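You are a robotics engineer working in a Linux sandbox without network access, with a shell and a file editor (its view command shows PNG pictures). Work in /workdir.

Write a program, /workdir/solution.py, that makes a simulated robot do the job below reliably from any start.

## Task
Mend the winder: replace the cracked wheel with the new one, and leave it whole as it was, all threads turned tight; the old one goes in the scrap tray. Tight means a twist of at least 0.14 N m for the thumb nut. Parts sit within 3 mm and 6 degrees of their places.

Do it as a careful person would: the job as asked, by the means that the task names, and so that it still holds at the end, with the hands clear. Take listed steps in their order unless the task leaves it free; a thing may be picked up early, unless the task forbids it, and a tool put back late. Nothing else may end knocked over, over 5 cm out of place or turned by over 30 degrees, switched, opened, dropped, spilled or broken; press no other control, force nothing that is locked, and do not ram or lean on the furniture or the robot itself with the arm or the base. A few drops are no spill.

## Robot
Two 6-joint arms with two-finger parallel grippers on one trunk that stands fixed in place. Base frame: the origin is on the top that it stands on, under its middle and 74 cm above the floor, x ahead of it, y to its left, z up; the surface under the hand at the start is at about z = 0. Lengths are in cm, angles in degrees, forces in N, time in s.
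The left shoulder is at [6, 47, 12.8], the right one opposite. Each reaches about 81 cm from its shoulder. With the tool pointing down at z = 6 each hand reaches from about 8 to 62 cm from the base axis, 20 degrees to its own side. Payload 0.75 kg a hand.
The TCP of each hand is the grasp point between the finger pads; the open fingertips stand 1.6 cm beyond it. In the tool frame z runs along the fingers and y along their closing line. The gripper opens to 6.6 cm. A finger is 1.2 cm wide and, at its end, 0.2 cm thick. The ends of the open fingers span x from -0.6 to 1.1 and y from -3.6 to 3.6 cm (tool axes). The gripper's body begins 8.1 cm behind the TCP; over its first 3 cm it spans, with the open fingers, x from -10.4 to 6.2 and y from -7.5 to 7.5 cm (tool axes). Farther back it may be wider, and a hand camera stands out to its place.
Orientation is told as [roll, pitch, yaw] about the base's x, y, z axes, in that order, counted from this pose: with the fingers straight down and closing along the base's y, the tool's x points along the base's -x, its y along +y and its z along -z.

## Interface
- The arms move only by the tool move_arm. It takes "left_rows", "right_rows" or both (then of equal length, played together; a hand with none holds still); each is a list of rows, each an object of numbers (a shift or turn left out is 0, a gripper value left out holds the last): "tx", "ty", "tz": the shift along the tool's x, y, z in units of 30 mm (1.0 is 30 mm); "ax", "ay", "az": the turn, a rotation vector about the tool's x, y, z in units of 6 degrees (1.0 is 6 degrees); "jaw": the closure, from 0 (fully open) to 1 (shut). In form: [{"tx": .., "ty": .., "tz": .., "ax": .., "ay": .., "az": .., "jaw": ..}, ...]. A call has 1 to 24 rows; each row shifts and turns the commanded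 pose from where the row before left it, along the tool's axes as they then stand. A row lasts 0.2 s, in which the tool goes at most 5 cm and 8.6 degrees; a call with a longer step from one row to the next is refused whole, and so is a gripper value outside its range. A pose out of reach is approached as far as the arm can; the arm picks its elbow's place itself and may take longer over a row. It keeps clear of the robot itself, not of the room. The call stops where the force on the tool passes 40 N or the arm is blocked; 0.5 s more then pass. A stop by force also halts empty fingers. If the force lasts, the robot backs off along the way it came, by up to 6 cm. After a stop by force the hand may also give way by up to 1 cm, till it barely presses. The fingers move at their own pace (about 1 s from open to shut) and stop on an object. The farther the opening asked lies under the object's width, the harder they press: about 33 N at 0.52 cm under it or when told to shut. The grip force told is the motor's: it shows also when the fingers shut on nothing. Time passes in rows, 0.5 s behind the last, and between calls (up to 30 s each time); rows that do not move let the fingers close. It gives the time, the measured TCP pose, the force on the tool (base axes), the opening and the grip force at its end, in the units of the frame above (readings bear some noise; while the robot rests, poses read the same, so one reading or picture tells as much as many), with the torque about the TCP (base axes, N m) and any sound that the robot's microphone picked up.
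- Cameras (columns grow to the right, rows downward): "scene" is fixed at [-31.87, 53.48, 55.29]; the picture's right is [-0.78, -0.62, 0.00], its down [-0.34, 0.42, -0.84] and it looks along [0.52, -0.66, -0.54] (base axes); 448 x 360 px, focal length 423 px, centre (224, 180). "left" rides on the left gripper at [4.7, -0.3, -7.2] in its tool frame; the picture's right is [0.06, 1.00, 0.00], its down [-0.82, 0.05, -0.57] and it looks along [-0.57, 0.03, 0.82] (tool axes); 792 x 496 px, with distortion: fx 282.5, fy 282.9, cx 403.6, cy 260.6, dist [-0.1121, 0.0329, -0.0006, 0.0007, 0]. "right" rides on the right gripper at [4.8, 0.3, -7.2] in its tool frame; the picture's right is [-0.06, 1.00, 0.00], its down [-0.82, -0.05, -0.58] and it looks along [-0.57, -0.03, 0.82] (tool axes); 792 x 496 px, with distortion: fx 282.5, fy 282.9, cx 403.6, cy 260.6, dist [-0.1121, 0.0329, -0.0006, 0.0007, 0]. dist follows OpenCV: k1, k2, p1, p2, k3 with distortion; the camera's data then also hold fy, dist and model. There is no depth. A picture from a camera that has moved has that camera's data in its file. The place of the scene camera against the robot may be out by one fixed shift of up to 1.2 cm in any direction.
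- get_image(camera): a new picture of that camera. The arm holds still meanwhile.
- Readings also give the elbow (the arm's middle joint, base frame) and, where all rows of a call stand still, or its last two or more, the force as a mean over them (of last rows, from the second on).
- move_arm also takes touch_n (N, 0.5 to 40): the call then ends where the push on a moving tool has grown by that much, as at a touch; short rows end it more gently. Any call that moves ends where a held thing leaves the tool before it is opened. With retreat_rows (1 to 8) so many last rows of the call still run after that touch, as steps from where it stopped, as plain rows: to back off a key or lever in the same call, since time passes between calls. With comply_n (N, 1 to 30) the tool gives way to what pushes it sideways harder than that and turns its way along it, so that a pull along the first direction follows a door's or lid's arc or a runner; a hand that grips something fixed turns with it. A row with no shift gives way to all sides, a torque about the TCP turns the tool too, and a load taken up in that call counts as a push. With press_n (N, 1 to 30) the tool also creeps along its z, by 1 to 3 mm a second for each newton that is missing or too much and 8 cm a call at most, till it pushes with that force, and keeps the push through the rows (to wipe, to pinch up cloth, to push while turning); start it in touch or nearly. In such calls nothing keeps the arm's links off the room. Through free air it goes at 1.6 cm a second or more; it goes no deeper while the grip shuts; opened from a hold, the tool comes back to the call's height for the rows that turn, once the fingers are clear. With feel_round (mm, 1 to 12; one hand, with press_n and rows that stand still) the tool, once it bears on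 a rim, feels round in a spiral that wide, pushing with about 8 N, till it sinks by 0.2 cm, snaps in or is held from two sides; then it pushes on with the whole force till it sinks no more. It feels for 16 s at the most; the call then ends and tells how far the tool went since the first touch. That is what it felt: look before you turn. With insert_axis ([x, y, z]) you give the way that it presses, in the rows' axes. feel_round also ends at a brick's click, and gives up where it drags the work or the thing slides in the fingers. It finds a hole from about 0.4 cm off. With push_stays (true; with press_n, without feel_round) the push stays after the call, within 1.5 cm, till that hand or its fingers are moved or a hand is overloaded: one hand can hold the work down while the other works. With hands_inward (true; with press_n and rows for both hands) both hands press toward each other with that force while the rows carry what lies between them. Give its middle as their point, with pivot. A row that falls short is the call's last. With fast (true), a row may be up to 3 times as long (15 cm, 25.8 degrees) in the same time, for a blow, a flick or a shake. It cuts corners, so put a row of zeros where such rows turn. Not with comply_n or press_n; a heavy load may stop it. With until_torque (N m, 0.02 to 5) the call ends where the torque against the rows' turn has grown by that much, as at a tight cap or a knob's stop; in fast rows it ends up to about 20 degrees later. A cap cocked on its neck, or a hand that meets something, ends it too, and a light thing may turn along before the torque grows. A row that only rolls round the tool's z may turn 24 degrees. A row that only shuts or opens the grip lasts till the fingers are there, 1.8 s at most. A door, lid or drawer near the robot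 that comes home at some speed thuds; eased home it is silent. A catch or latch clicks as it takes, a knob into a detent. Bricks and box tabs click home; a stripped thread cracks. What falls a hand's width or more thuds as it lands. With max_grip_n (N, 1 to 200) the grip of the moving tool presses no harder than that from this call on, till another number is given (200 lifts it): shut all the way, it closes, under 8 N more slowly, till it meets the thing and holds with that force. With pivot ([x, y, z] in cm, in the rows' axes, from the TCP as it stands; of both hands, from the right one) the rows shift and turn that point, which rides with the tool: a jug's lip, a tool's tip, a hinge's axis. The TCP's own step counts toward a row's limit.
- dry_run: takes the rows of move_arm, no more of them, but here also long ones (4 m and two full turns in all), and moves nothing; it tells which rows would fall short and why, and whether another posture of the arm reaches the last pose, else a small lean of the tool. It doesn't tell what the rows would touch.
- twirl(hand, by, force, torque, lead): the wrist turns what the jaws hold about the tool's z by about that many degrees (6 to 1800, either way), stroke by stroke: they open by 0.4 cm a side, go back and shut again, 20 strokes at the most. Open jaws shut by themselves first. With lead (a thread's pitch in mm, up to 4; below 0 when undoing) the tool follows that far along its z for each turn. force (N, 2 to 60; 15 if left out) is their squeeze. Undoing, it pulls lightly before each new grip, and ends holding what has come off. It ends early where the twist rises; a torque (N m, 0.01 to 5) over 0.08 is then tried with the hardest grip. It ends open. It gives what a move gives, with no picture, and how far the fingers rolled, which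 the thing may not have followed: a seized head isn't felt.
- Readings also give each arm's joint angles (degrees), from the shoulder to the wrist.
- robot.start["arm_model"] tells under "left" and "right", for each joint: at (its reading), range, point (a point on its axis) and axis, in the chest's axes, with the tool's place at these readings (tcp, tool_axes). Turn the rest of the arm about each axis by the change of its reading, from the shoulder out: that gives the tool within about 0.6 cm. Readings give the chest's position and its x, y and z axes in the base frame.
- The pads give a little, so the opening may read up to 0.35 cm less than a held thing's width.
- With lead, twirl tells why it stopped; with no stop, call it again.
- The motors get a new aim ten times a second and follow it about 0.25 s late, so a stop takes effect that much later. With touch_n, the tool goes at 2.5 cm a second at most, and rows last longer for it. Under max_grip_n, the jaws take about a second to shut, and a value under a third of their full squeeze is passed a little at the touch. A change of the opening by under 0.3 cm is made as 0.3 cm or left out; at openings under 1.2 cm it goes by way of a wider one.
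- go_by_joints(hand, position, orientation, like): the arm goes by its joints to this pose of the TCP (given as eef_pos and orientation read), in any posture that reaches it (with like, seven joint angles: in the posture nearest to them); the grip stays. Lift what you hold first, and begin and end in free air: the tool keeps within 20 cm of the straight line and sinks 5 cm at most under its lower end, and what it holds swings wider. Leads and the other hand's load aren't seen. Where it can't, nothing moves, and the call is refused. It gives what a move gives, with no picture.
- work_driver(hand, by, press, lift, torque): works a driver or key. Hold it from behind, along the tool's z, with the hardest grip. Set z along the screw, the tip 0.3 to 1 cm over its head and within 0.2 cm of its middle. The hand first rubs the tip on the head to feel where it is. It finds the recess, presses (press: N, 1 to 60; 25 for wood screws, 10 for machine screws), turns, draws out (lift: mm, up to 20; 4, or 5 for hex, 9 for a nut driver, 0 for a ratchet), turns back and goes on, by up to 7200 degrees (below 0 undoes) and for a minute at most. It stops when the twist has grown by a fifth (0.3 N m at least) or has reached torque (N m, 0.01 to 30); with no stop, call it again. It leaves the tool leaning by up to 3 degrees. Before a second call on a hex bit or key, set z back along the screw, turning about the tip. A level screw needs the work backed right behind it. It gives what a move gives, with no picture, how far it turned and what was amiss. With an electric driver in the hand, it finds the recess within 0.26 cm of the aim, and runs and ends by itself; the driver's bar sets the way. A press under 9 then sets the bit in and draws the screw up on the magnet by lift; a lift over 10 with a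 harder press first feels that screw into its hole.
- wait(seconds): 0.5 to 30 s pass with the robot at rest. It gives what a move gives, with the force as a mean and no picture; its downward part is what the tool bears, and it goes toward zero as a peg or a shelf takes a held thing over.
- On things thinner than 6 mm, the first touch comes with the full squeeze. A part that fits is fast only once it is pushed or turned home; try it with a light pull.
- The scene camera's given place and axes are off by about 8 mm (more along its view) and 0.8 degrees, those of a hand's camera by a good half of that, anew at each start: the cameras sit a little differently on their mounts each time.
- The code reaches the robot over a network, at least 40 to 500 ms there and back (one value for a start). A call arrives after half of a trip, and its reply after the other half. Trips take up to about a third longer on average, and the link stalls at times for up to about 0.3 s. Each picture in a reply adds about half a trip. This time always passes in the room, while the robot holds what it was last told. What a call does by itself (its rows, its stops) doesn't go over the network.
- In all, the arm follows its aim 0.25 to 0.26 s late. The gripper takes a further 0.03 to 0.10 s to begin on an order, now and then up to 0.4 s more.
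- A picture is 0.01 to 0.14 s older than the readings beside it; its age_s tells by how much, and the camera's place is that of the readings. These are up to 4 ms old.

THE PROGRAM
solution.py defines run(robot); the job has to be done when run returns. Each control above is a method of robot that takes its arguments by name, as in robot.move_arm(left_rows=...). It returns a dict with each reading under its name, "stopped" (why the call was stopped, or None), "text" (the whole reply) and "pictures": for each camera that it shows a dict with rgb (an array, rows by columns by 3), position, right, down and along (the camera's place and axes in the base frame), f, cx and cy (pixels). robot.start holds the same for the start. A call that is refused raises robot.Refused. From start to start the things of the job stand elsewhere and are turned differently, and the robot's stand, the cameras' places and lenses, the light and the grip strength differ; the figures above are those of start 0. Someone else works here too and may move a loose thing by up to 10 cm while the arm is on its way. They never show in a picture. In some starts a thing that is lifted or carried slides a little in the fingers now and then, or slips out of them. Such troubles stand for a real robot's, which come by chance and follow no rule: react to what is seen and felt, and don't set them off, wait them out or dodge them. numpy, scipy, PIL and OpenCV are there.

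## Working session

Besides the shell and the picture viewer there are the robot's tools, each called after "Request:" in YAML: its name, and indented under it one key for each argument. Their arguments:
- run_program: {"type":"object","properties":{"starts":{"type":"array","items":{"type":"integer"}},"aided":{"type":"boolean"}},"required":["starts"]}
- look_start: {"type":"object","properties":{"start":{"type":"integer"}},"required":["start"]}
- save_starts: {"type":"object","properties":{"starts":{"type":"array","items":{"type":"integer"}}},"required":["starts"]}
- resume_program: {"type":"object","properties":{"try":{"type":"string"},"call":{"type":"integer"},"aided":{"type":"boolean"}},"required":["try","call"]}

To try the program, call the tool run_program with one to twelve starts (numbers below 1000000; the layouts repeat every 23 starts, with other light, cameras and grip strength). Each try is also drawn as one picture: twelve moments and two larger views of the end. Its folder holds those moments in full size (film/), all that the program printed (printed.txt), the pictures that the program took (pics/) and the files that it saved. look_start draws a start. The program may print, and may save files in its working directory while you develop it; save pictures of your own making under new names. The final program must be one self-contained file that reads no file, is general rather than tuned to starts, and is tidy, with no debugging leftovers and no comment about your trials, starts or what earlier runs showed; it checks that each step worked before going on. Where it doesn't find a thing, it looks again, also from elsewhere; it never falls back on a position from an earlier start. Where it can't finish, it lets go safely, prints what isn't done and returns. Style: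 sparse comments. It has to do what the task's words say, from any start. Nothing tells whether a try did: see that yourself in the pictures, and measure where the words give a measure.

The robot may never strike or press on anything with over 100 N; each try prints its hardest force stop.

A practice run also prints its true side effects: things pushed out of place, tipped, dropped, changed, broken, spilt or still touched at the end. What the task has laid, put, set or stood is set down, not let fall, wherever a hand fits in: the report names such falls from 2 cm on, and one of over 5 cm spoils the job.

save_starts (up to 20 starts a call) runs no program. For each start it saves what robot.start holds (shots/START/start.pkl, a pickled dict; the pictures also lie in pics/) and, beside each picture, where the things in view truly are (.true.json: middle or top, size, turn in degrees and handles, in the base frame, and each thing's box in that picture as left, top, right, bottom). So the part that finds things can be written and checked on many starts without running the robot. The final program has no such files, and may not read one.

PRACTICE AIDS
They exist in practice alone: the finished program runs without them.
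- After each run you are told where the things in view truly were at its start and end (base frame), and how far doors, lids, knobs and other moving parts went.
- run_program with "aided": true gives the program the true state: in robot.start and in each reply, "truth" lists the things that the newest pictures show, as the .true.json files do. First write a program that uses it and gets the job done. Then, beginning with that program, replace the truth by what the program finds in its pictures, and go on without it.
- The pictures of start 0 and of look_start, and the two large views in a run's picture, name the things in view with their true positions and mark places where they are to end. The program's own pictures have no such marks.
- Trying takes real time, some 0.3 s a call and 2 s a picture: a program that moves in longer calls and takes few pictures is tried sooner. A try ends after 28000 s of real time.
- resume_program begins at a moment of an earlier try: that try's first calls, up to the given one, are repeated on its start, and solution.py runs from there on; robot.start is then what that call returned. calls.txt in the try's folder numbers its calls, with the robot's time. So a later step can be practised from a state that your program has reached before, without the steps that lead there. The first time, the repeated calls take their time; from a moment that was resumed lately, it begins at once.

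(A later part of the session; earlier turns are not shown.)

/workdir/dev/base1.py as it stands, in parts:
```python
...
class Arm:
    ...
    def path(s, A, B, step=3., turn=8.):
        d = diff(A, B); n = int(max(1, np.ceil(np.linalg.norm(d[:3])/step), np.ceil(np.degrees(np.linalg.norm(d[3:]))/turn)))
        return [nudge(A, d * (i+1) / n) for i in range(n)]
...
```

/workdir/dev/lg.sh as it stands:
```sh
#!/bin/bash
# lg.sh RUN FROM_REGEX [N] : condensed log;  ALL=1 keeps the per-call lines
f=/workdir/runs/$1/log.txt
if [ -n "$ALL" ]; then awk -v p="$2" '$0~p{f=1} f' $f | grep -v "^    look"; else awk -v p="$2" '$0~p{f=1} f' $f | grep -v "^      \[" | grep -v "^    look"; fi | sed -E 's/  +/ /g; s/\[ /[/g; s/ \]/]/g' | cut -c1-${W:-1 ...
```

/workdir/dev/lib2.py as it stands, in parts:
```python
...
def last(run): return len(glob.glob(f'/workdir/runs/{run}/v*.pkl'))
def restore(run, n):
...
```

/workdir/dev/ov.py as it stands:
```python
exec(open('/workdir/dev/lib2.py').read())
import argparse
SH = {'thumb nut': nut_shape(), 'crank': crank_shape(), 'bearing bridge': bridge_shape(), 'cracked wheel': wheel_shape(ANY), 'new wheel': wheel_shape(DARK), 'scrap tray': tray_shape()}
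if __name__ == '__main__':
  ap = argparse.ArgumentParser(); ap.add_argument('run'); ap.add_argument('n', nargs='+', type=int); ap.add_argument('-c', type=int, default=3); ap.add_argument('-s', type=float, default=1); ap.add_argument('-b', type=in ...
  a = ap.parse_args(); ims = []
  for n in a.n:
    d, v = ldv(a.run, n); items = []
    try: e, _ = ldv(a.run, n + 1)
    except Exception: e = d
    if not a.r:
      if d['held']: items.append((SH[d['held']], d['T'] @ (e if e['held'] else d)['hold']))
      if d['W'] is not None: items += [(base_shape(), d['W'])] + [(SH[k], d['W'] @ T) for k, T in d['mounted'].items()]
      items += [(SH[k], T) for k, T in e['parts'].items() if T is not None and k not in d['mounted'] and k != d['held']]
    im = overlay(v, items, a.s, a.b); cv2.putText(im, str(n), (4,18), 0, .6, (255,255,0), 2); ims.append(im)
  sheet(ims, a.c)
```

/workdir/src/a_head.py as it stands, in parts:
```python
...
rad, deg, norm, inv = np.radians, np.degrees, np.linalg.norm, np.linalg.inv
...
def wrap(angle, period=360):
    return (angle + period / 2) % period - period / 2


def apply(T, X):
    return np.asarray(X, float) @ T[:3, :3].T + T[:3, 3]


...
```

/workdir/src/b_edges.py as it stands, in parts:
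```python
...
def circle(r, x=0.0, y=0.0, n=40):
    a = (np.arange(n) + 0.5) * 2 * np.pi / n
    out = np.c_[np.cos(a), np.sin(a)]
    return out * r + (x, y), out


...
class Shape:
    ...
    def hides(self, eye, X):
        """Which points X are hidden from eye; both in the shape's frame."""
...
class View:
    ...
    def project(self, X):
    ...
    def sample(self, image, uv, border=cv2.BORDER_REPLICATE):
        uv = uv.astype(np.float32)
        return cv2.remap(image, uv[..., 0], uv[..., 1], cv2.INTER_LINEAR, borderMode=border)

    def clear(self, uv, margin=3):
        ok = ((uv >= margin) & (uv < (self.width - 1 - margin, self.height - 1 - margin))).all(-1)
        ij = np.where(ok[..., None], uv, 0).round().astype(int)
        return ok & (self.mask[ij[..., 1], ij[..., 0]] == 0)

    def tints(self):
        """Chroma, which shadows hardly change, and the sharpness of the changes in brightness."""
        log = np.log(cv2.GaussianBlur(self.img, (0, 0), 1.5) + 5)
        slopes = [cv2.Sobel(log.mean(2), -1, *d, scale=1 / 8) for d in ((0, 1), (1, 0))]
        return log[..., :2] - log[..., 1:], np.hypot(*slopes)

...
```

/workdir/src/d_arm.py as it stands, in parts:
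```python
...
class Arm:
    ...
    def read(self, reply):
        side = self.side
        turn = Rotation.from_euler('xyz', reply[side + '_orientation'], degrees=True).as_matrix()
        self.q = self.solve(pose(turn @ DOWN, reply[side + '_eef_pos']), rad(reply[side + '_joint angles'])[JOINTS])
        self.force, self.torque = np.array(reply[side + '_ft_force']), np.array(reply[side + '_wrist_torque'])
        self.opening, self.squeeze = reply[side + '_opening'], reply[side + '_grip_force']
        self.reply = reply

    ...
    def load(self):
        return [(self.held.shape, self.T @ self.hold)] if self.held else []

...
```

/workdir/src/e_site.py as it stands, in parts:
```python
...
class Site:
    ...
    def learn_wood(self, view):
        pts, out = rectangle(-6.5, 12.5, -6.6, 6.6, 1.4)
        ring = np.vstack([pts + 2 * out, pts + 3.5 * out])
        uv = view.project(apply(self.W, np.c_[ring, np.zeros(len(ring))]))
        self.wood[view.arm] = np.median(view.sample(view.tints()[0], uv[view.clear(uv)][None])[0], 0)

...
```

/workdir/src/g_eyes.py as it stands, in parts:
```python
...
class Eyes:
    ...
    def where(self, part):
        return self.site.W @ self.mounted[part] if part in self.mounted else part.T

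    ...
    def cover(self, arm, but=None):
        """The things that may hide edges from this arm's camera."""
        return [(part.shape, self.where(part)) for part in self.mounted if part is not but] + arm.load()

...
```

View /workdir/pics/m.png

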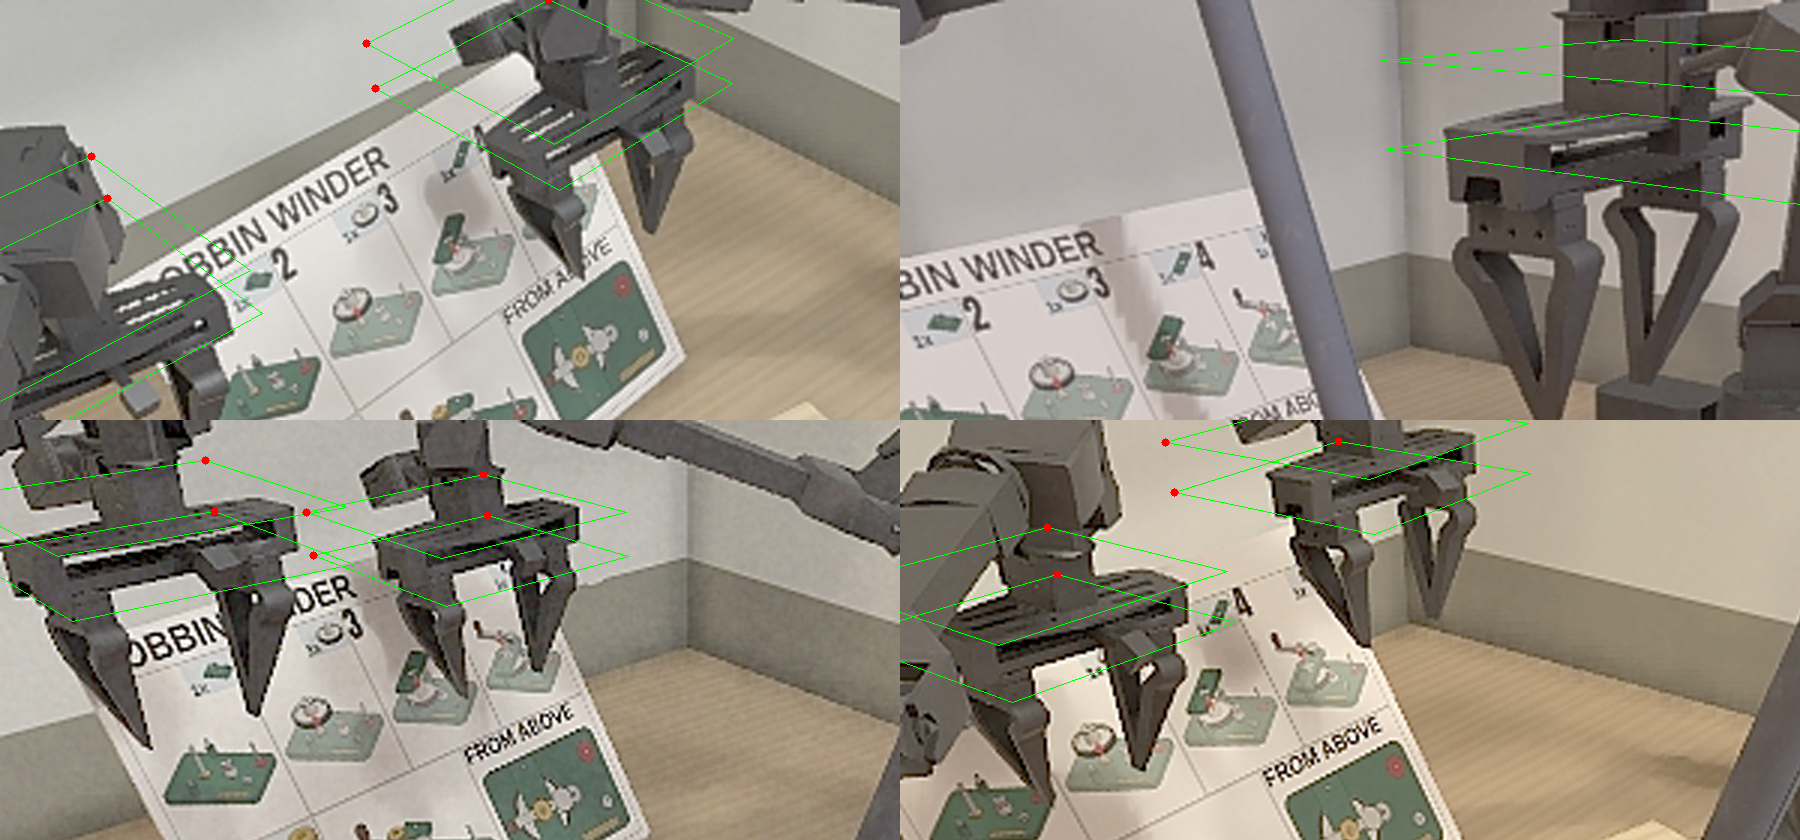

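```bash
cd /workdir && cat > dev/t2.py <<'EOF'
exec(open('/workdir/dev/lib2.py').read())
for run in ('021_start4','021_start9','021_start20','021_start2'):
    out=[]
    for n in range(1,last(run)+1):
        d = pickle.load(open(f'/workdir/runs/{run}/v{n:03d}.pkl','rb')); tr={t['name']:t for t in d['truth'] or [] if 'centre' in t}
        if 'crank' in tr and 'bobbin winder' in tr and 'crank' in d['mounted']:
            w=tr['bobbin winder']
            out.append(f"{n}:{wrap(tr['crank']['yaw']-w['yaw']):.0f}"+(f"/{tr['thumb nut']['foot_top_z'][0]:.1f}" if 'thumb nut' in tr else ''))
    print(run, ' '.join(out))
EOF
python dev/t2.py; for r in 8 9 2 14 20 4; do echo "== $r"; grep -B5 -E "^ TAKE (left|right) thumb" runs/021_start$r/log.txt | head -6 | sed -E 's/  +/ /g' | cut -c1-150; done
```

```text
021_start4 1:0/6.3 2:0/6.3 3:0/6.3 4:0/6.3 5:0/6.3 6:0/6.3 7:0/6.3 8:0/6.3 9:8/6.3 10:8/6.3 11:8/6.3 12:8/6.3 13:8/6.4 14:8/6.4 15:8/6.4 16:8/6.4 17:8/6.4 18:8/6.5 19:8/6.5 20:8/6.5 21:8/6.5 22:8/6.6 23:8/6.6 24:8/6.6 25:8/6.6 26:8/6.6 27:8/6.7 28:8/6.7 29:8/6.7 30:8/6.7 31:8/6.8 32:8/6.8 33:8/6.8 34:8/6.8 35:8/6.8 36:8/6.9 37:8/6.9 38:8/6.9 39:8/6.9 40:8/7.0 41:8/7.0 42:8/7.0 43:8/7.0 44:8/11.4 45:8/10.1 46:8/0.0
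021_start9 1:0/6.3 2:0/6.3 3:0/6.3 4:0/6.3 5:0/6.3 6:0/6.3 7:0/6.3 8:0/6.3 9:0/6.3 10:0/6.3 11:0/6.4 12:0/6.4 13:0/6.4 14:0/6.5 15:0/6.5 16:0/6.5 17:0/6.6 18:0/6.6 19:0/6.6 20:0/6.7 21:0/6.7 22:0/6.8 23:0/6.8 24:0/6.9 25:0/6.9 26:0/7.0 27:0/7.0 28:0/7.0 29:0/7.0 30:0/7.0 31:-1/7.0 32:-1/7.0 33:-1/7.0 34:-1/7.0 35:-1/7.0 36:-1/7.0
021_start20 1:0/6.3 2:0/6.3 3:0/6.3 4:0/6.3 5:0/6.3 6:0/6.3 7:0/6.3 8:0/6.3 9:0/6.3 10:0/6.3 11:0/6.3 12:0/6.4 13:0/6.4 14:0/6.5 15:0/6.5 16:0/6.5 17:0/6.6 18:0/6.6 19:0/6.7 20:0/6.7 21:0/6.7 22:0/6.8 23:0/6.8 24:0/6.8 25:0/6.9 26:0/6.9 27:0/7.0 28:0/7.0 29:0/7.0 30:0/11.0 31:0/5.7 32:0/0.0 33:0/0.0 34:0/0.0
021_start2 1:0/6.3 2:0/6.3 3:0/6.3 4:0/6.3 5:0/6.3 6:0/6.3 7:0/6.3 8:0/6.3 9:0/6.3 10:0/6.3 11:0/6.4 12:0/6.5 13:0/6.6 14:0/6.7 15:0/6.8 16:0/6.9 17:0/7.0 18:0/10.6 19:0/5.6 20:0/0.0 21:0/0.0 22:0/0.0 61:0/0.0 62:0/0.0 63:0/0.0 64:0/6.2 65:0/13.8 66:0/10.0 67:0/8.3 68:0/8.2 69:0/8.2 70:0/6.9 71:0/6.9 72:0/6.8 73:0/6.7 74:0/6.6 75:0/6.5 76:0/6.4 77:0/6.3 78:0/6.3 79:0/6.3
== 8
 [134] l [19.58 0.72 8.87] [ -0.2 0.2 131.3] F [ 3.3 -11.7 0.5] Mz -0.08 op 4.22 0.1 
 [136] l [19.4 0.81 8.85] [ -0.2 0. 131.4] F [ 1. -5.9 0.6] Mz 0.08 op 2.77 12.4 
 [139] l [19.52 0.78 8.92] [-0.3 0. 50.9] F [ 1.4 -8. -2.4] Mz -0.16 op 2.77 12.8 
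 swing left 0.0 -228.8 51.2 1.0 twist 0.16
 [140] l [19.56 0.83 9.22] [ 0. -0.1 51.1] F [ -0.4 2.7 -12.3] Mz 0.12 op 2.81 13.9 
 TAKE left thumb nut t=140
== 9
 [253] r [16.24 -5.84 8.89] [ 0.4 8.9 -83.3] F [ 0.8 1. -1.8] Mz 0.09 op 4.22 0.0 
 [254] r [16.2 -5.92 8.91] [ 0.4 8.6 -83.3] F [-0.1 -5.3 -0.1] Mz 0.02 op 2.74 12.5 
 [259] r [16.38 -5.26 8.97] [-0.1 9.3 56.6] F [-2.4 -6.7 4.1] Mz -0.12 op 2.74 12.3 
 swing right 9.0 -83.3 56.7 1.0 twist 0.12
 [260] r [16.35 -5.3 9.27] [-0.2 9.6 56.7] F [ -2.6 -7.6 -13. ] Mz 0.03 op 2.77 13.4 
 TAKE right thumb nut t=260
== 2
 [147] l [19.77 1.35 9.1 ] [ -0.1 0.1 131.9] F [-1.1 9.4 -1.2] Mz -0.03 op 4.22 0.0 
 [148] l [19.78 1.26 9.14] [ -0.1 0. 131.9] F [-1.1 5. 3.2] Mz -0.06 op 2.74 12.8 
 [152] l [19.72 1.22 9.15] [-0. -0.3 51.3] F [-0.5 3.6 2.5] Mz -0.12 op 2.74 12.6 
 swing left 0.0 -228.3 51.7 1.0 twist 0.12
 [152] l [19.67 1.22 9.74] [ 0.4 -0.3 51.7] F [ 0. -0.1 -4.6] Mz 0.05 op 2.74 12.4 
 TAKE left thumb nut t=152
== 14
 [141] l [20.61 7.72 9.02] [ -0.1 -0.1 136.8] F [-2.5 7.4 -0.1] Mz -0.13 op 4.22 0.1 
 [143] l [20.62 7.7 9. ] [ 0. -0.1 136.8] F [-2.6 8.3 0.8] Mz -0.04 op 2.77 12.0 
 [146] l [20.74 7.67 9.06] [ 0.4 -0. 56.8] F [-1.8 4. 2.5] Mz -0.09 op 2.77 11.9 
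 swing left 0.0 -223.6 56.4 1.0 twist 0.09
 [147] l [20.72 7.75 9.67] [ 0.6 -0.2 56.9] F [-0.6 -1.2 -5.2] Mz 0.08 op 2.77 12.1 
 TAKE left thumb nut t=147
== 20
 [297] l [13.84 -0.24 8.83] [ -0. 18.1 -43.1] F [ 3.9 -13.9 -0.1] Mz 0.0 op 4.22 0.2 
 [299] l [13.8 -0.23 8.83] [ 0.1 17.9 -43.2] F [ 0.4 -1.7 -0.9] Mz -0.01 op 2.73 11.9 
 [303] l [13.58 0.44 9.33] [-0.2 18.3 71.5] F [ 3.1 -10.8 -0.2] Mz -0.05 op 2.73 12.2 
 swing left 18.0 -43.2 71.8 1.0 twist 0.05
 [304] l [13.58 0.73 9.87] [-0.2 18. 71.6] F [ 0.8 -0.7 -5.3] Mz -0.09 op 2.73 12.3 
 TAKE left thumb nut t=304
== 4
 [420] l [12.65 2.86 8.97] [ -0. 20.9 -18.4] F [ 1.4 -7.5 -1.7] Mz 0.09 op 4.23 0.0 
 [422] l [12.64 2.95 9.02] [ -0. 21. -18.4] F [ 0.8 -3.6 -0.5] Mz 0.05 op 2.74 11.6 
 [425] l [12.58 3.56 9.3 ] [-0.2 21.1 46.3] F [ 3.3 -8. 0.4] Mz -0.09 op 2.71 11.7 
 swing left 21.0 -18.3 46.7 1.0 twist 0.09
 [426] l [12.56 3.67 10.12] [-0.2 20.9 46.1] F [ 0.8 -3.2 -3.8] Mz -0.06 op 2.71 11.3 
 TAKE left thumb nut t=426
```

```bash
cd /workdir && ALL=1 W=150 dev/lg.sh 021_start4 '^TAKE_OFF' 46
```

```text
TAKE_OFF thumb nut t=18
 strokes left [21. -18. 47.] 0.2s
 CLOSE_IN left thumb nut t=18
 [30] r [27.01 -35.07 24.01] [1.6 10. -0.] F [5.5 4.2 3.2] Mz -0.1 op 6.6 0.0 
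 [33] l [12.06 2.58 11.44] [1. 21.1 -18.] F [-2.2 9.7 -1.8] Mz -0.08 op 6.6 0.0 
 [34] l [12.12 2.49 11.5] [1. 21.1 -18.] F [-3.1 10.4 -1.8] Mz -0.01 op 4.21 0.0 
 winder 0.99/130 True [12.12 3.07 -84.83] [-0.2 -0.2 -0.2 0.2 2.6 -5.6] TRUE [12.79 3.19] -86.0
 refit thumb nut 0.93/50 True w[-0. -0. 6.42] [0.1 0. -0.] TRUEw [-0.01 0.01 6.3] yaw -0 tilt 0
 [36] l [12.69 2.79 10.85] [0.7 20.9 -20.8] F [1.4 -10.9 -0.9] Mz 0.1 op 4.21 0.0 
 winder 1.00/129 True [12.11 3.1 -84.93] [-0.2 -0.3 -0.1 0.2 2.6 -5.7] TRUE [12.79 3.19] -86.0
 refit thumb nut 0.91/49 True w[-0. -0.01 6.41] [0.3 0. -0.] TRUEw [-0.01 0.01 6.3] yaw -0 tilt 0
 [38] l [12.65 2.96 11.] [0.2 20.7 -20.8] F [2.3 -11.2 -0.4] Mz -0.05 op 4.21 0.0 
 [40] l [12.68 2.9 8.23] [0.1 20.6 -20.8] F [-0.7 -0.1 3.7] Mz 0.06 op 4.21 0.1 
 lower left 8.5 10.0 touched False dz -0.07 
 [42] l [12.78 3.32 8.27] [0.1 20.9 6.7] F [3.6 -9.9 -2.1] Mz -0.13 op 4.21 0.0 
 swing left 21.0 -18.3 6.7 0.0 twist 0.13
 [44] l [12.88 2.98 8.29] [-0.1 21. -18.3] F [-1.4 9.4 0.8] Mz 0.15 op 4.21 0.0 
 swing left 21.0 6.7 -18.3 0.0 twist 0.15
 winder 0.96/124 True [12.14 3.1 -84.95] [-0.2 -0.2 -0.2 0.2 2.7 -5.8] TRUE [12.79 3.19] -86.0
 refit thumb nut 0.93/50 True w[-0. -0.01 6.37] [0.2 -0.1 -0.] TRUEw [-0.01 0.01 6.3] yaw -0 tilt 0
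 [46] l [12.87 2.97 8.3] [0.2 21. -17.9] F [-1.6 6.8 -1.8] Mz -0.03 op 4.21 0.0 
 [46] l [12.69 2.81 8.29] [-0.2 20.8 -18.5] F [2. -6. -0.3] Mz 0.07 op 4.21 0.0 
 [48] l [12.54 3.21 8.13] [0.7 21.5 -18.3] F [-0.7 1. -1.2] Mz 0.04 op 4.21 0.0 
 [49] l [12.44 3.01 8.12] [0. 21.5 -18.3] F [0.6 -5.6 0.5] Mz -0.04 op 2.69 33.2 
 [50] l [12.66 3.17 8.18] [-0.4 21. 6.1] F [1.8 -10.2 -0.5] Mz -0.32 op 2.69 32.7 
 swing left 21.0 -18.3 6.7 1.0 twist 0.32
 [51] l [12.64 3.19 8.22] [-0.1 21.1 6.7] F [0. -1.9 -3.6] Mz -0.01 op 4.19 0.0 
 [53] l [12.82 2.79 8.31] [-0.2 20.9 -18.3] F [-2.5 9.1 -0.2] Mz 0.11 op 4.19 0.1 
 swing left 21.0 6.7 -18.3 0.0 twist 0.11
 winder 0.97/127 True [12.15 3.1 -84.95] [-0.2 -0.2 -0.3 0.2 2.7 -5.9] TRUE [12.79 3.19] -86.0
 refit thumb nut 0.94/51 True w[0. -0.01 6.35] [0.1 -0.1 -0.] TRUEw [-0.01 0.01 6.3] yaw 15 tilt 0
 [55] l [12.77 2.87 8.21] [0.1 20.9 -18.4] F [2.8 -10.6 -1.7] Mz 0.04 op 4.19 0.0 
 [56] l [12.76 2.89 8.31] [-0.2 20.8 -18.4] F [3.2 -10.4 -1.2] Mz -0.03 op 4.19 0.0 
 [57] l [12.71 2.95 8.32] [-0.1 21. -18.4] F [-0.7 5.8 1.] Mz 0.0 op 4.19 0.0 
 [58] l [12.66 2.89 8.29] [-0.1 21. -18.4] F [-0.9 5.7 0.2] Mz -0.03 op 2.69 33.5 
 [59] l [12.71 3.15 8.3] [-0.1 21. 6.6] F [2.6 -8.9 -0.7] Mz -0.17 op 2.69 32.6 
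 swing left 21.0 -18.3 6.7 1.0 twist 0.17
 [61] l [12.71 3.16 8.31] [-0. 21. 6.8] F [2.1 -6.8 -1.6] Mz -0.12 op 4.21 0.1 
 [62] l [12.61 2.95 8.19] [-0. 20.9 -18.4] F [-1.7 9.5 -0.6] Mz 0.11 op 4.21 0.0 
 swing left 21.0 6.7 -18.3 0.0 twist 0.11
 winder 0.97/122 True [12.14 3.1 -84.94] [-0.2 -0.2 -0.2 0.2 2.8 -6.] TRUE [12.79 3.19] -86.0
 refit thumb nut 0.93/50 True w[0.01 -0.02 6.37] [0. -0.3 -0.] TRUEw [-0.01 0.01 6.3] yaw 40 tilt 0
 [64] l [12.68 2.86 8.23] [0. 21. -18.6] F [-2.4 9.1 -0.7] Mz -0.02 op 4.21 0.0 
 [66] l [12.75 2.88 8.24] [0.3 20.9 -18.1] F [-1.6 5.9 0.4] Mz -0.04 op 2.71 13.1 
 [69] l [12.6 3.62 8.27] [-0.3 21.1 46.6] F [3.9 -7.6 -1.9] Mz -0.15 op 2.74 13.2 
 swing left 21.0 -18.3 46.7 1.0 twist 0.15
```

```bash
cd /workdir && python dev/ov.py 021_start4 8 9 10 20 -r -c 2 -s 1.5 -b 120 130 700 496
```

```text
(no output)
```

View /workdir/pics/m.png

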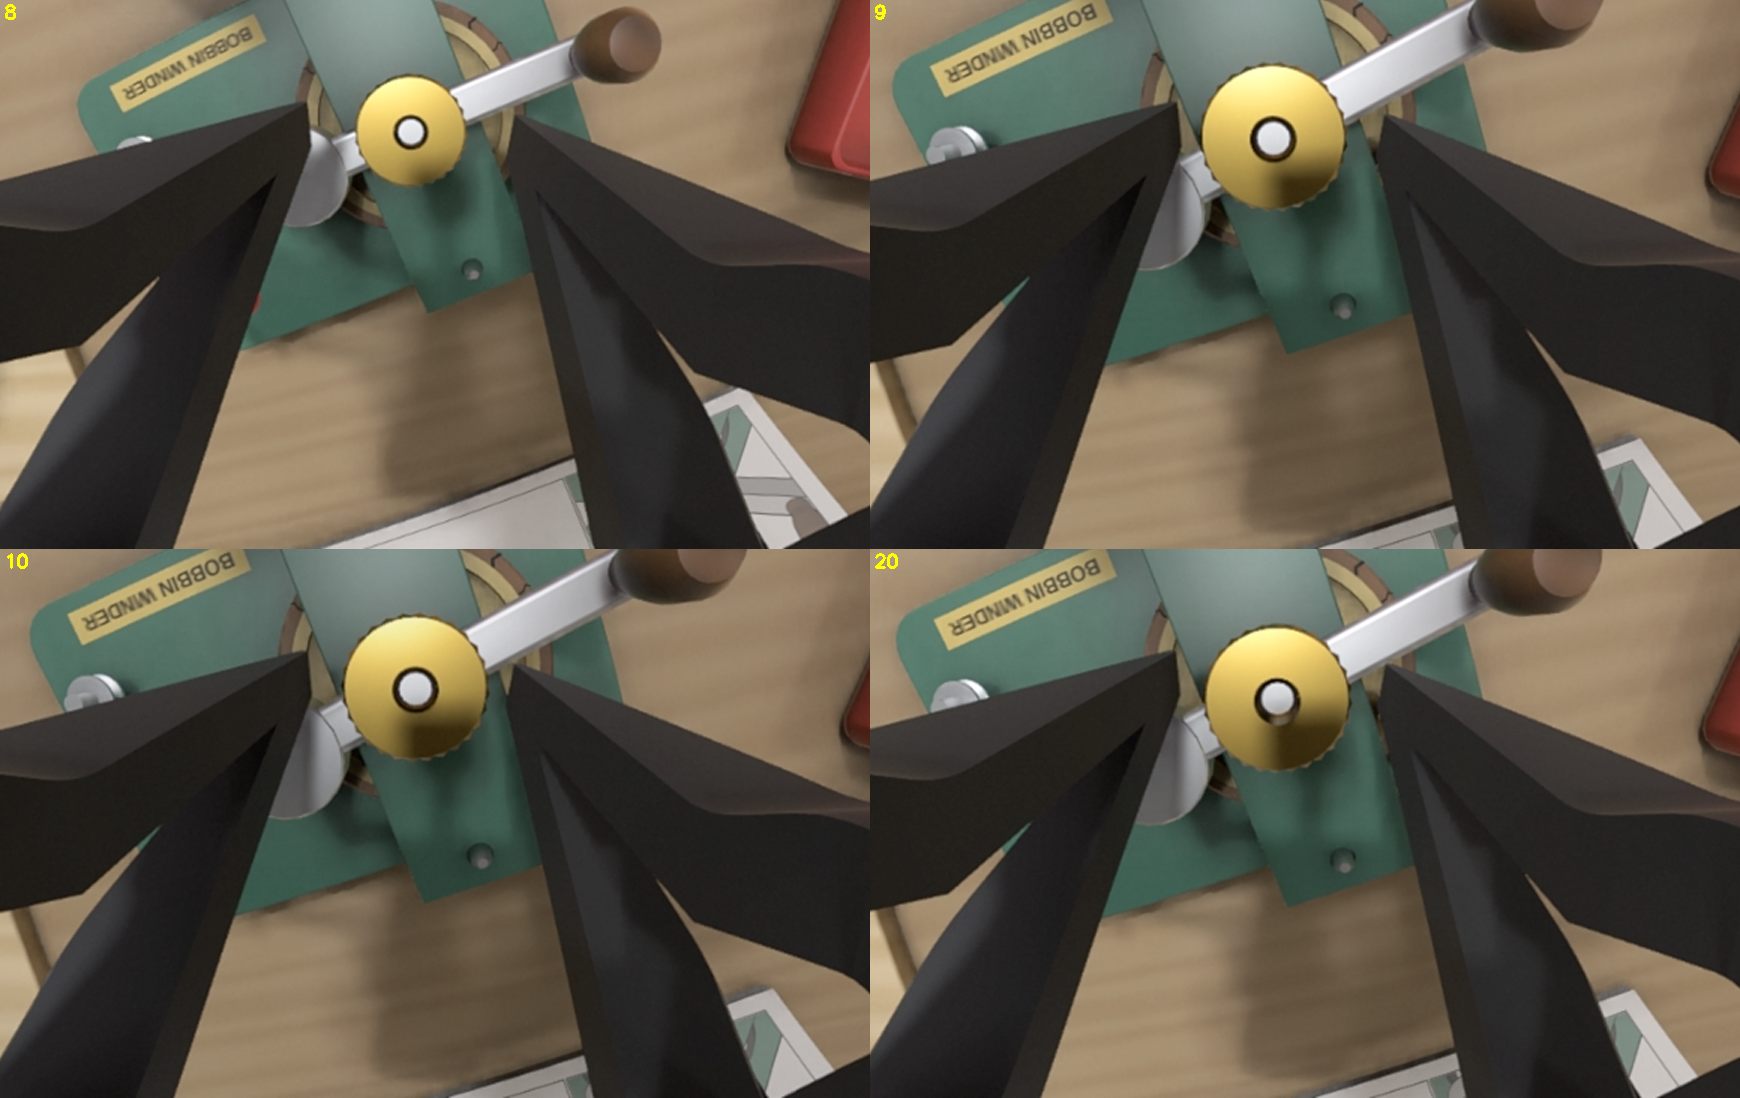

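```bash
cd /workdir && ALL=1 W=190 dev/lg.sh 021_start20 '^TAKE_OFF bearing' 42; W=200 dev/lg.sh 021_start8 '^ TAKE left thumb' 24
```

```text
TAKE_OFF bearing bridge t=346
 plan bearing bridge ('left', array([-0. , 9. , 21.5])) 0.3s
 CLOSE_IN left bearing bridge t=346
 [348] r [31.05 -35.37 7.62] [0.1 17. -5.] F [-0.3 -1.1 -4.8] Mz 0.06 op 4.0 0.1 
 [349] r [26.87 -35.18 23.64] [0.1 9.9 -0.4] F [0.1 -1.1 -4.8] Mz 0.08 op 4.0 0.1 
 [352] l [14.04 0.41 11.23] [1.4 8.4 21.9] F [-2.2 9.6 -2.8] Mz -0.02 op 4.22 0.0 
 [353] l [14.09 0.33 11.23] [1.6 8.3 21.9] F [-3.1 11. -1.9] Mz -0.04 op 5.63 0.1 
 winder 1.00/158 True [13.45 0.05 -68.72] [2.4 0. -0.1 -5.9 1.7 -0.6] TRUE [14.58 -0.32] -68.0
 refit bearing bridge 0.90/95 True w[-0.02 -0.01 3.55] [0.8 -0. -0.1] TRUEw [-0.01 0.03 3.6] yaw 0 tilt 0
 [355] l [14.16 0.21 7.88] [-0.1 8. 21.1] F [0.8 -1.5 3.2] Mz 0.06 op 5.63 0.1 
 winder 0.98/125 True [13.46 0.09 -68.89] [2.4 -0. 0.1 -6. 1.8 -0.8] TRUE [14.58 -0.32] -68.0
 refit bearing bridge 0.86/78 True w[-0.01 -0. 3.53] [1.1 0. -0.1] TRUEw [-0.01 0.03 3.6] yaw 0 tilt 0
 [356] l [13.97 0.25 8.13] [0.2 7.8 21.] F [0.1 4.8 -3.3] Mz -0.07 op 5.63 0.1 
 [357] l [13.99 -0.05 8.13] [-0.6 8. 21.] F [2. -5.6 1.3] Mz -0.09 op 5.63 0.1 
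 [358] l [13.85 0.35 7.89] [0.3 7.6 21.] F [0.9 -2.4 0.2] Mz -0.01 op 5.63 0.0 
 [360] l [13.81 0.11 5.03] [-0.1 8. 21.] F [0. -2.1 3.9] Mz 0.04 op 5.63 0.1 
 lower left 5.5 10.0 touched False dz -0.26 
 [361] l [13.85 0.32 5.04] [0.3 7.7 20.9] F [0.8 -0.4 -2.8] Mz -0.05 op 5.63 0.0 
 [362] l [13.82 0.22 5.16] [0.2 7.9 21.] F [-0.8 1.7 -3.9] Mz 0.07 op 5.63 0.1 
 [363] l [13.79 0.16 5.28] [0.1 8. 21.] F [-0.4 0.3 -0.1] Mz 0.08 op 4.13 22.7 
 TAKE left bearing bridge t=363
 [366] l [13.84 0.25 10.78] [0.3 7.6 21.2] F [-0.6 0.8 -0.8] Mz 0.0 op 0.0 0.1 stopped in row 6 (left hand): the held thing left the tool; the comman
!! MISS in take : the bearing bridge slipped out
RECOVER t=366
 [367] l [13.78 0.16 10.79] [0.1 7.9 21.2] F [-0.7 1. 1.1] Mz 0.04 op 4.2 0.1 
 [368] l [13.74 0.32 11.48] [0.7 7.8 21.3] F [0.2 1. -5.] Mz -0.07 op 4.2 0.0 
FIND bearing bridge t=368
 [369] l [16.74 0.6 23.91] [-0.1 10.4 0.] F [-4.4 12.7 -6.2] Mz 0.08 op 4.2 0.0 
 search bearing bridge 20.0 0.45/26 0.33/38 0.44/40 0.21/24 0.39/45 False TRUEw [-0.1 0.07 3.6] yaw 0 tilt 0
 [372] l [19.33 0.17 23.96] [-0.1 9.9 0.3] F [-6.7 15.2 -7.8] Mz 0.06 op 4.2 0.2 
 search bearing bridge 20.0 0.66/64 0.34/39 0.32/37 0.38/44 0.32/37 False TRUEw [-0.1 0.07 3.6] yaw 0 tilt 0
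 [375] l [29.16 12.25 24.03] [-0.8 10.2 -0.1] F [7.4 -9.6 5.1] Mz 0.06 op 4.2 0.1 
 search bearing bridge 20.0 0.29/33 0.28/32 0.29/34 0.35/37 0.33/38 False TRUEw [-0.1 0.07 3.6] yaw 0 tilt 0
 [378] l [26.87 35.04 24.21] [-1. 10.1 -0.5] F [5.9 -4.3 3.] Mz 0.11 op 4.2 0.0 
 [380] r [29.53 -11.93 23.35] [-1.1 10.6 -0.2] F [-5.6 -9.2 -5.] Mz 0.1 op 4.0 0.0 
 search bearing bridge 20.0 0.68/79 0.67/78 0.44/51 0.37/40 0.37/40 True [44.76 -12.7 0.16] [-0.5 8.2 7.9] TRUEw [-0.1 0.07 3.6] yaw 0 tilt 0
achieve bearing bridge 0.68/79 0.67/78 0.44/51 0.37/40 0.37/40 DONE
THROW_OUT cracked wheel t=380
 plan cracked wheel ('left', array([0. , 9. , 6.1])) 0.1s
 CLOSE_IN left cracked wheel t=380
 [383] r [26.98 -34.95 24.24] [0.5 9.8 -0.2] F [4.6 3.8 2.8] Mz -0.02 op 4.0 0.1 
 [386] l [13.84 0.33 11.23] [1.2 8.6 6.3] F [-2.2 10.5 -2.2] Mz -0.01 op 4.2 0.0 
 TAKE left thumb nut t=140
!! MISS in take : the thumb nut slipped out
RECOVER t=142
FIND thumb nut t=144
 search thumb nut 20.0 0.50/18 0.59/40 0.00/0 0.46/31 0.49/33 False TRUEw [-0. -0. 7.] yaw -176 tilt 0
 search thumb nut 20.0 0.42/15 0.00/0 0.55/37 0.00/0 0.62/20 False TRUEw [-0. -0. 7.] yaw -176 tilt 0
 search thumb nut 20.0 0.00/0 0.81/13 0.53/35 0.57/17 0.85/17 False TRUEw [-0. -0. 7.] yaw -176 tilt 0
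 search thumb nut 20.0 0.62/36 0.55/11 0.85/51 0.59/40 0.51/34 True [22.95 -9.44 -0.21] [-2.3 3.6 -92.6] TRUEw [-0. -0. 7.] yaw -176 tilt 0
TAKE_OFF thumb nut t=156
 plan thumb nut ('right', array([2.3, -3.6, 87.4])) 0.8s
 CLOSE_IN right thumb nut t=156
 refit thumb nut 0.57/37 False TRUEw [-0. -0. 7.] yaw -176 tilt 0
 search thumb nut 12.0 0.59/35 0.36/23 0.00/0 0.69/17 0.49/19 False TRUEw [-0. -0. 7.] yaw -176 tilt 0
!! MISS in close_in : the thumb nut is not where it was 0.59/35 0.36/23 0.00/0 0.69/17 0.49/19
RECOVER t=162
FIND thumb nut t=165
 search thumb nut 20.0 0.67/36 0.58/32 0.00/0 0.28/9 0.33/22 True [23.03 -9.58 0.01] [-0. -0. -92.6] TRUEw [-0. -0. 7.] yaw -176 tilt 0
TAKE_OFF thumb nut t=168
 plan thumb nut ('right', array([0. , 0. , 87.4])) 1.1s
 CLOSE_IN right thumb nut t=168
 refit thumb nut 0.60/40 True [23.01 -9.42 -0.02] [0.1 0. -92.6] TRUEw [-0. -0. 7.] yaw -176 tilt 0
 refit thumb nut 0.61/40 True [22.96 -9.45 -0.] [0.3 0.1 -92.6] TRUEw [-0. -0. 7.] yaw -176 tilt 0
 lower right 2.2 10.0 touched True dz 1.15 
!! MISS in close_in : the fingers met something over the thumb nut
```

```bash
cd /workdir && cat > dev/t3.py <<'EOF'
exec(open('/workdir/dev/lib2.py').read())
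def ring(r,z,x=0,n=12): p=circle(r,x,0,n)[0]; return np.c_[p,np.full(n,z)]
PTS={'thumb nut':ring(.9,1.5),'crank':np.r_[ring(.9,.96,3.6,8),[(x,0,.95) for x in (-4,-3,-2)]],'bearing bridge':np.array([(x,y,1.03) for x in (-1.2,1.2) for y in (-4.5,-3,3,4.5)]),
 'cracked wheel':ring(.95,3.48),'new wheel':ring(.95,3.48)}
for run in sorted(glob.glob('/workdir/runs/02[01]_*')):
    run=os.path.basename(run); res={}
    for n in range(3,last(run)):
        j,v,d=restore(run,n); j2,_,e=restore(run,n+1); ch=v.tints()[0]
        for p in j2.eyes.things:
            if p.name in PTS and p.seen and p.name!=d['held'] and p.name in d['seen']:
                T=j2.eyes.where(p); X=apply(T,PTS[p.name]); uv=v.project(X); ok=v.clear(uv)
                for sh,U in j.eyes.cover(v.arm,[q for q in j.eyes.things if q.name==p.name][0]): ok&=~sh.hides(apply(inv(U),v.C[:3,3]),apply(inv(U),X))
                if ok.sum()>4 and norm(T[:3,3]-v.C[:3,3])<30: res.setdefault(p.name,[]).append(np.median(v.sample(ch,uv[ok][None])[0],0))
    print(run,'wood',[np.round(w,2) for w in d['wood'].values()])
    for k,x in res.items(): print('   ',k,len(x),*np.percentile(x,(3,50,97),axis=0).round(2))
EOF
python dev/t3.py
```

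```text
Traceback (most recent call last):
  File "/workdir/dev/t3.py", line 8, in <module>
    j,v,d=restore(run,n); j2,_,e=restore(run,n+1); ch=v.tints()[0]
          ~~~~~~~^^^^^^^
  File "<string>", line 14, in restore
FileNotFoundError: [Errno 2] No such file or directory: '/workdir/runs/020_start0/bare.pkl'
```

```bash
cd /workdir && python dev/ov.py 021_start2 23 27 32 38 44 48 53 58 62 -r -c 3 -s 0.8
```

```text
(no output)
```

View /workdir/pics/m.png

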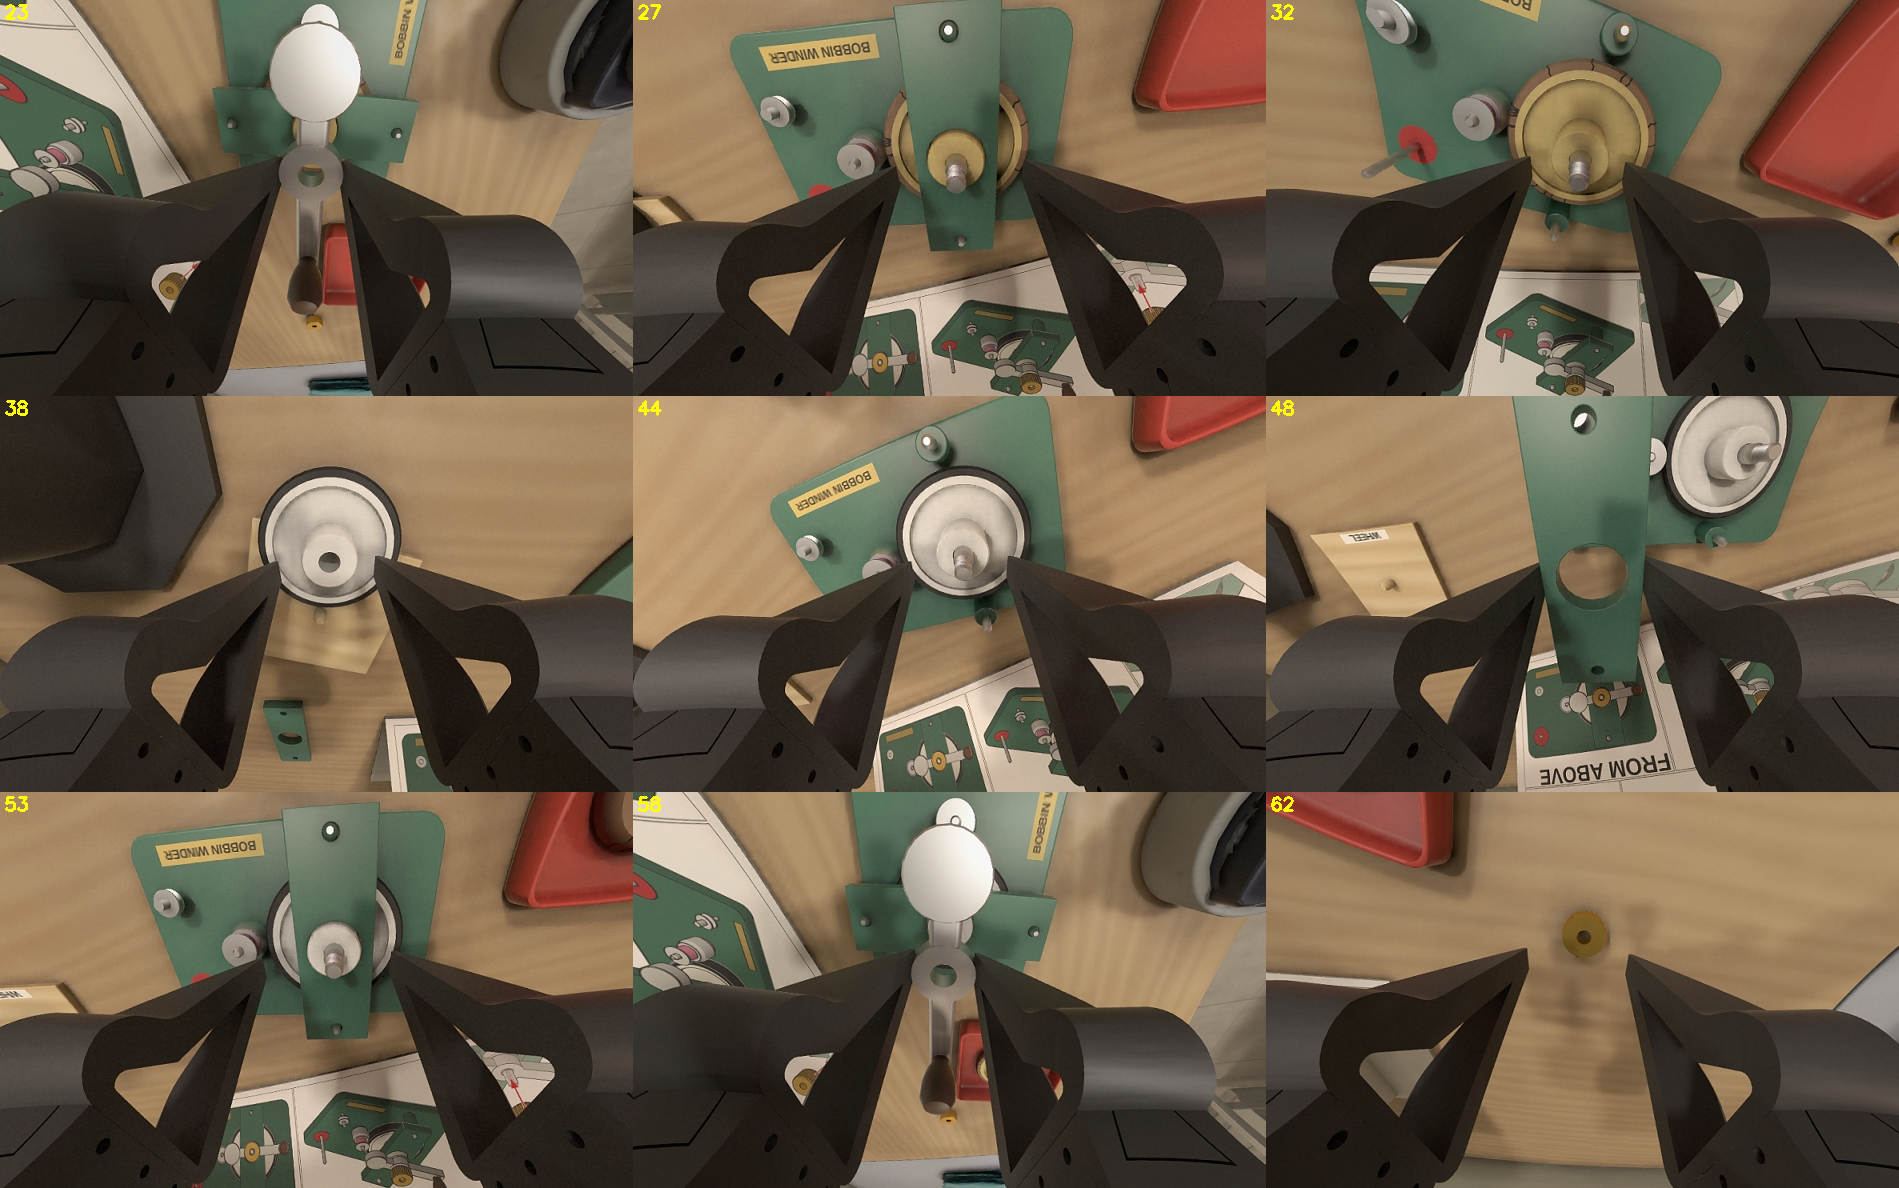

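```bash
cd /workdir && sed -i "s#runs/02\[01\]_\*#runs/021_*#" dev/t3.py && python dev/t3.py
```

```text
Traceback (most recent call last):
  File "/workdir/dev/t3.py", line 10, in <module>
    if p.name in PTS and p.seen and p.name!=d['held'] and p.name in d['seen']:
                                                                    ~^^^^^^^^
KeyError: 'seen'
```

```bash
cd /workdir && sed -i "s# and p.name in d\['seen'\]# and p.T is not None and d['parts'][p.name] is not None#" dev/t3.py && python dev/t3.py 2>&1 | tail -40
```

```text
Traceback (most recent call last):
  File "/workdir/dev/t3.py", line 14, in <module>
    print(run,'wood',[np.round(w,2) for w in d['wood'].values()])
                                             ~^^^^^^^^
KeyError: 'wood'
```

```bash
cd /workdir && python - <<'EOF'
s=open('dev/t3.py').read()
s=s.replace("print(run,'wood',[np.round(w,2) for w in d['wood'].values()])","j,v,d=restore(run,4); j.site.W=restore(run,5)[2]['W']; j.site.learn_wood(v); print(run,'wood',j.site.wood[v.arm].round(2))")
open('dev/t3.py','w').write(s)
EOF
python dev/t3.py 2>&1 | tail -40
```

```text
021_start14 wood [0.17 0.27]
    thumb nut 11 [0.22 0.83] [0.25 0.9 ] [0.28 0.93]
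    crank 1 [0.01 0.04] [0.01 0.04] [0.01 0.04]
021_start2 wood [0.23 0.36]
    thumb nut 22 [0.31 0.99] [0.33 1.04] [0.37 1.06]
    crank 18 [0.05 0.07] [0.06 0.08] [0.07 0.1 ]
    bearing bridge 20 [-0.34  0.25] [-0.3   0.26] [-0.27  0.28]
    cracked wheel 2 [0.18 0.52] [0.18 0.52] [0.19 0.52]
    new wheel 9 [0.07 0.1 ] [0.08 0.11] [0.09 0.14]
021_start20 wood [0.22 0.28]
    thumb nut 23 [0.23 0.77] [0.23 0.79] [0.25 0.81]
    crank 2 [0.08 0.04] [0.08 0.05] [0.08 0.05]
    bearing bridge 3 [-0.26  0.14] [-0.26  0.15] [0.05 0.16]
    cracked wheel 13 [0.17 0.41] [0.17 0.42] [0.18 0.45]
    new wheel 2 [0.06 0.04] [0.06 0.04] [0.06 0.04]
021_start4 wood [0.16 0.24]
    thumb nut 36 [0.19 0.78] [0.19 0.79] [0.19 0.79]
021_start8 wood [0.19 0.33]
    thumb nut 19 [0.17 0.08] [0.31 0.83] [1.09 1.03]
021_start9 wood [0.21 0.22]
    thumb nut 27 [ 0.35 -0.01] [0.38 1.07] [1.03 1.1 ]
```

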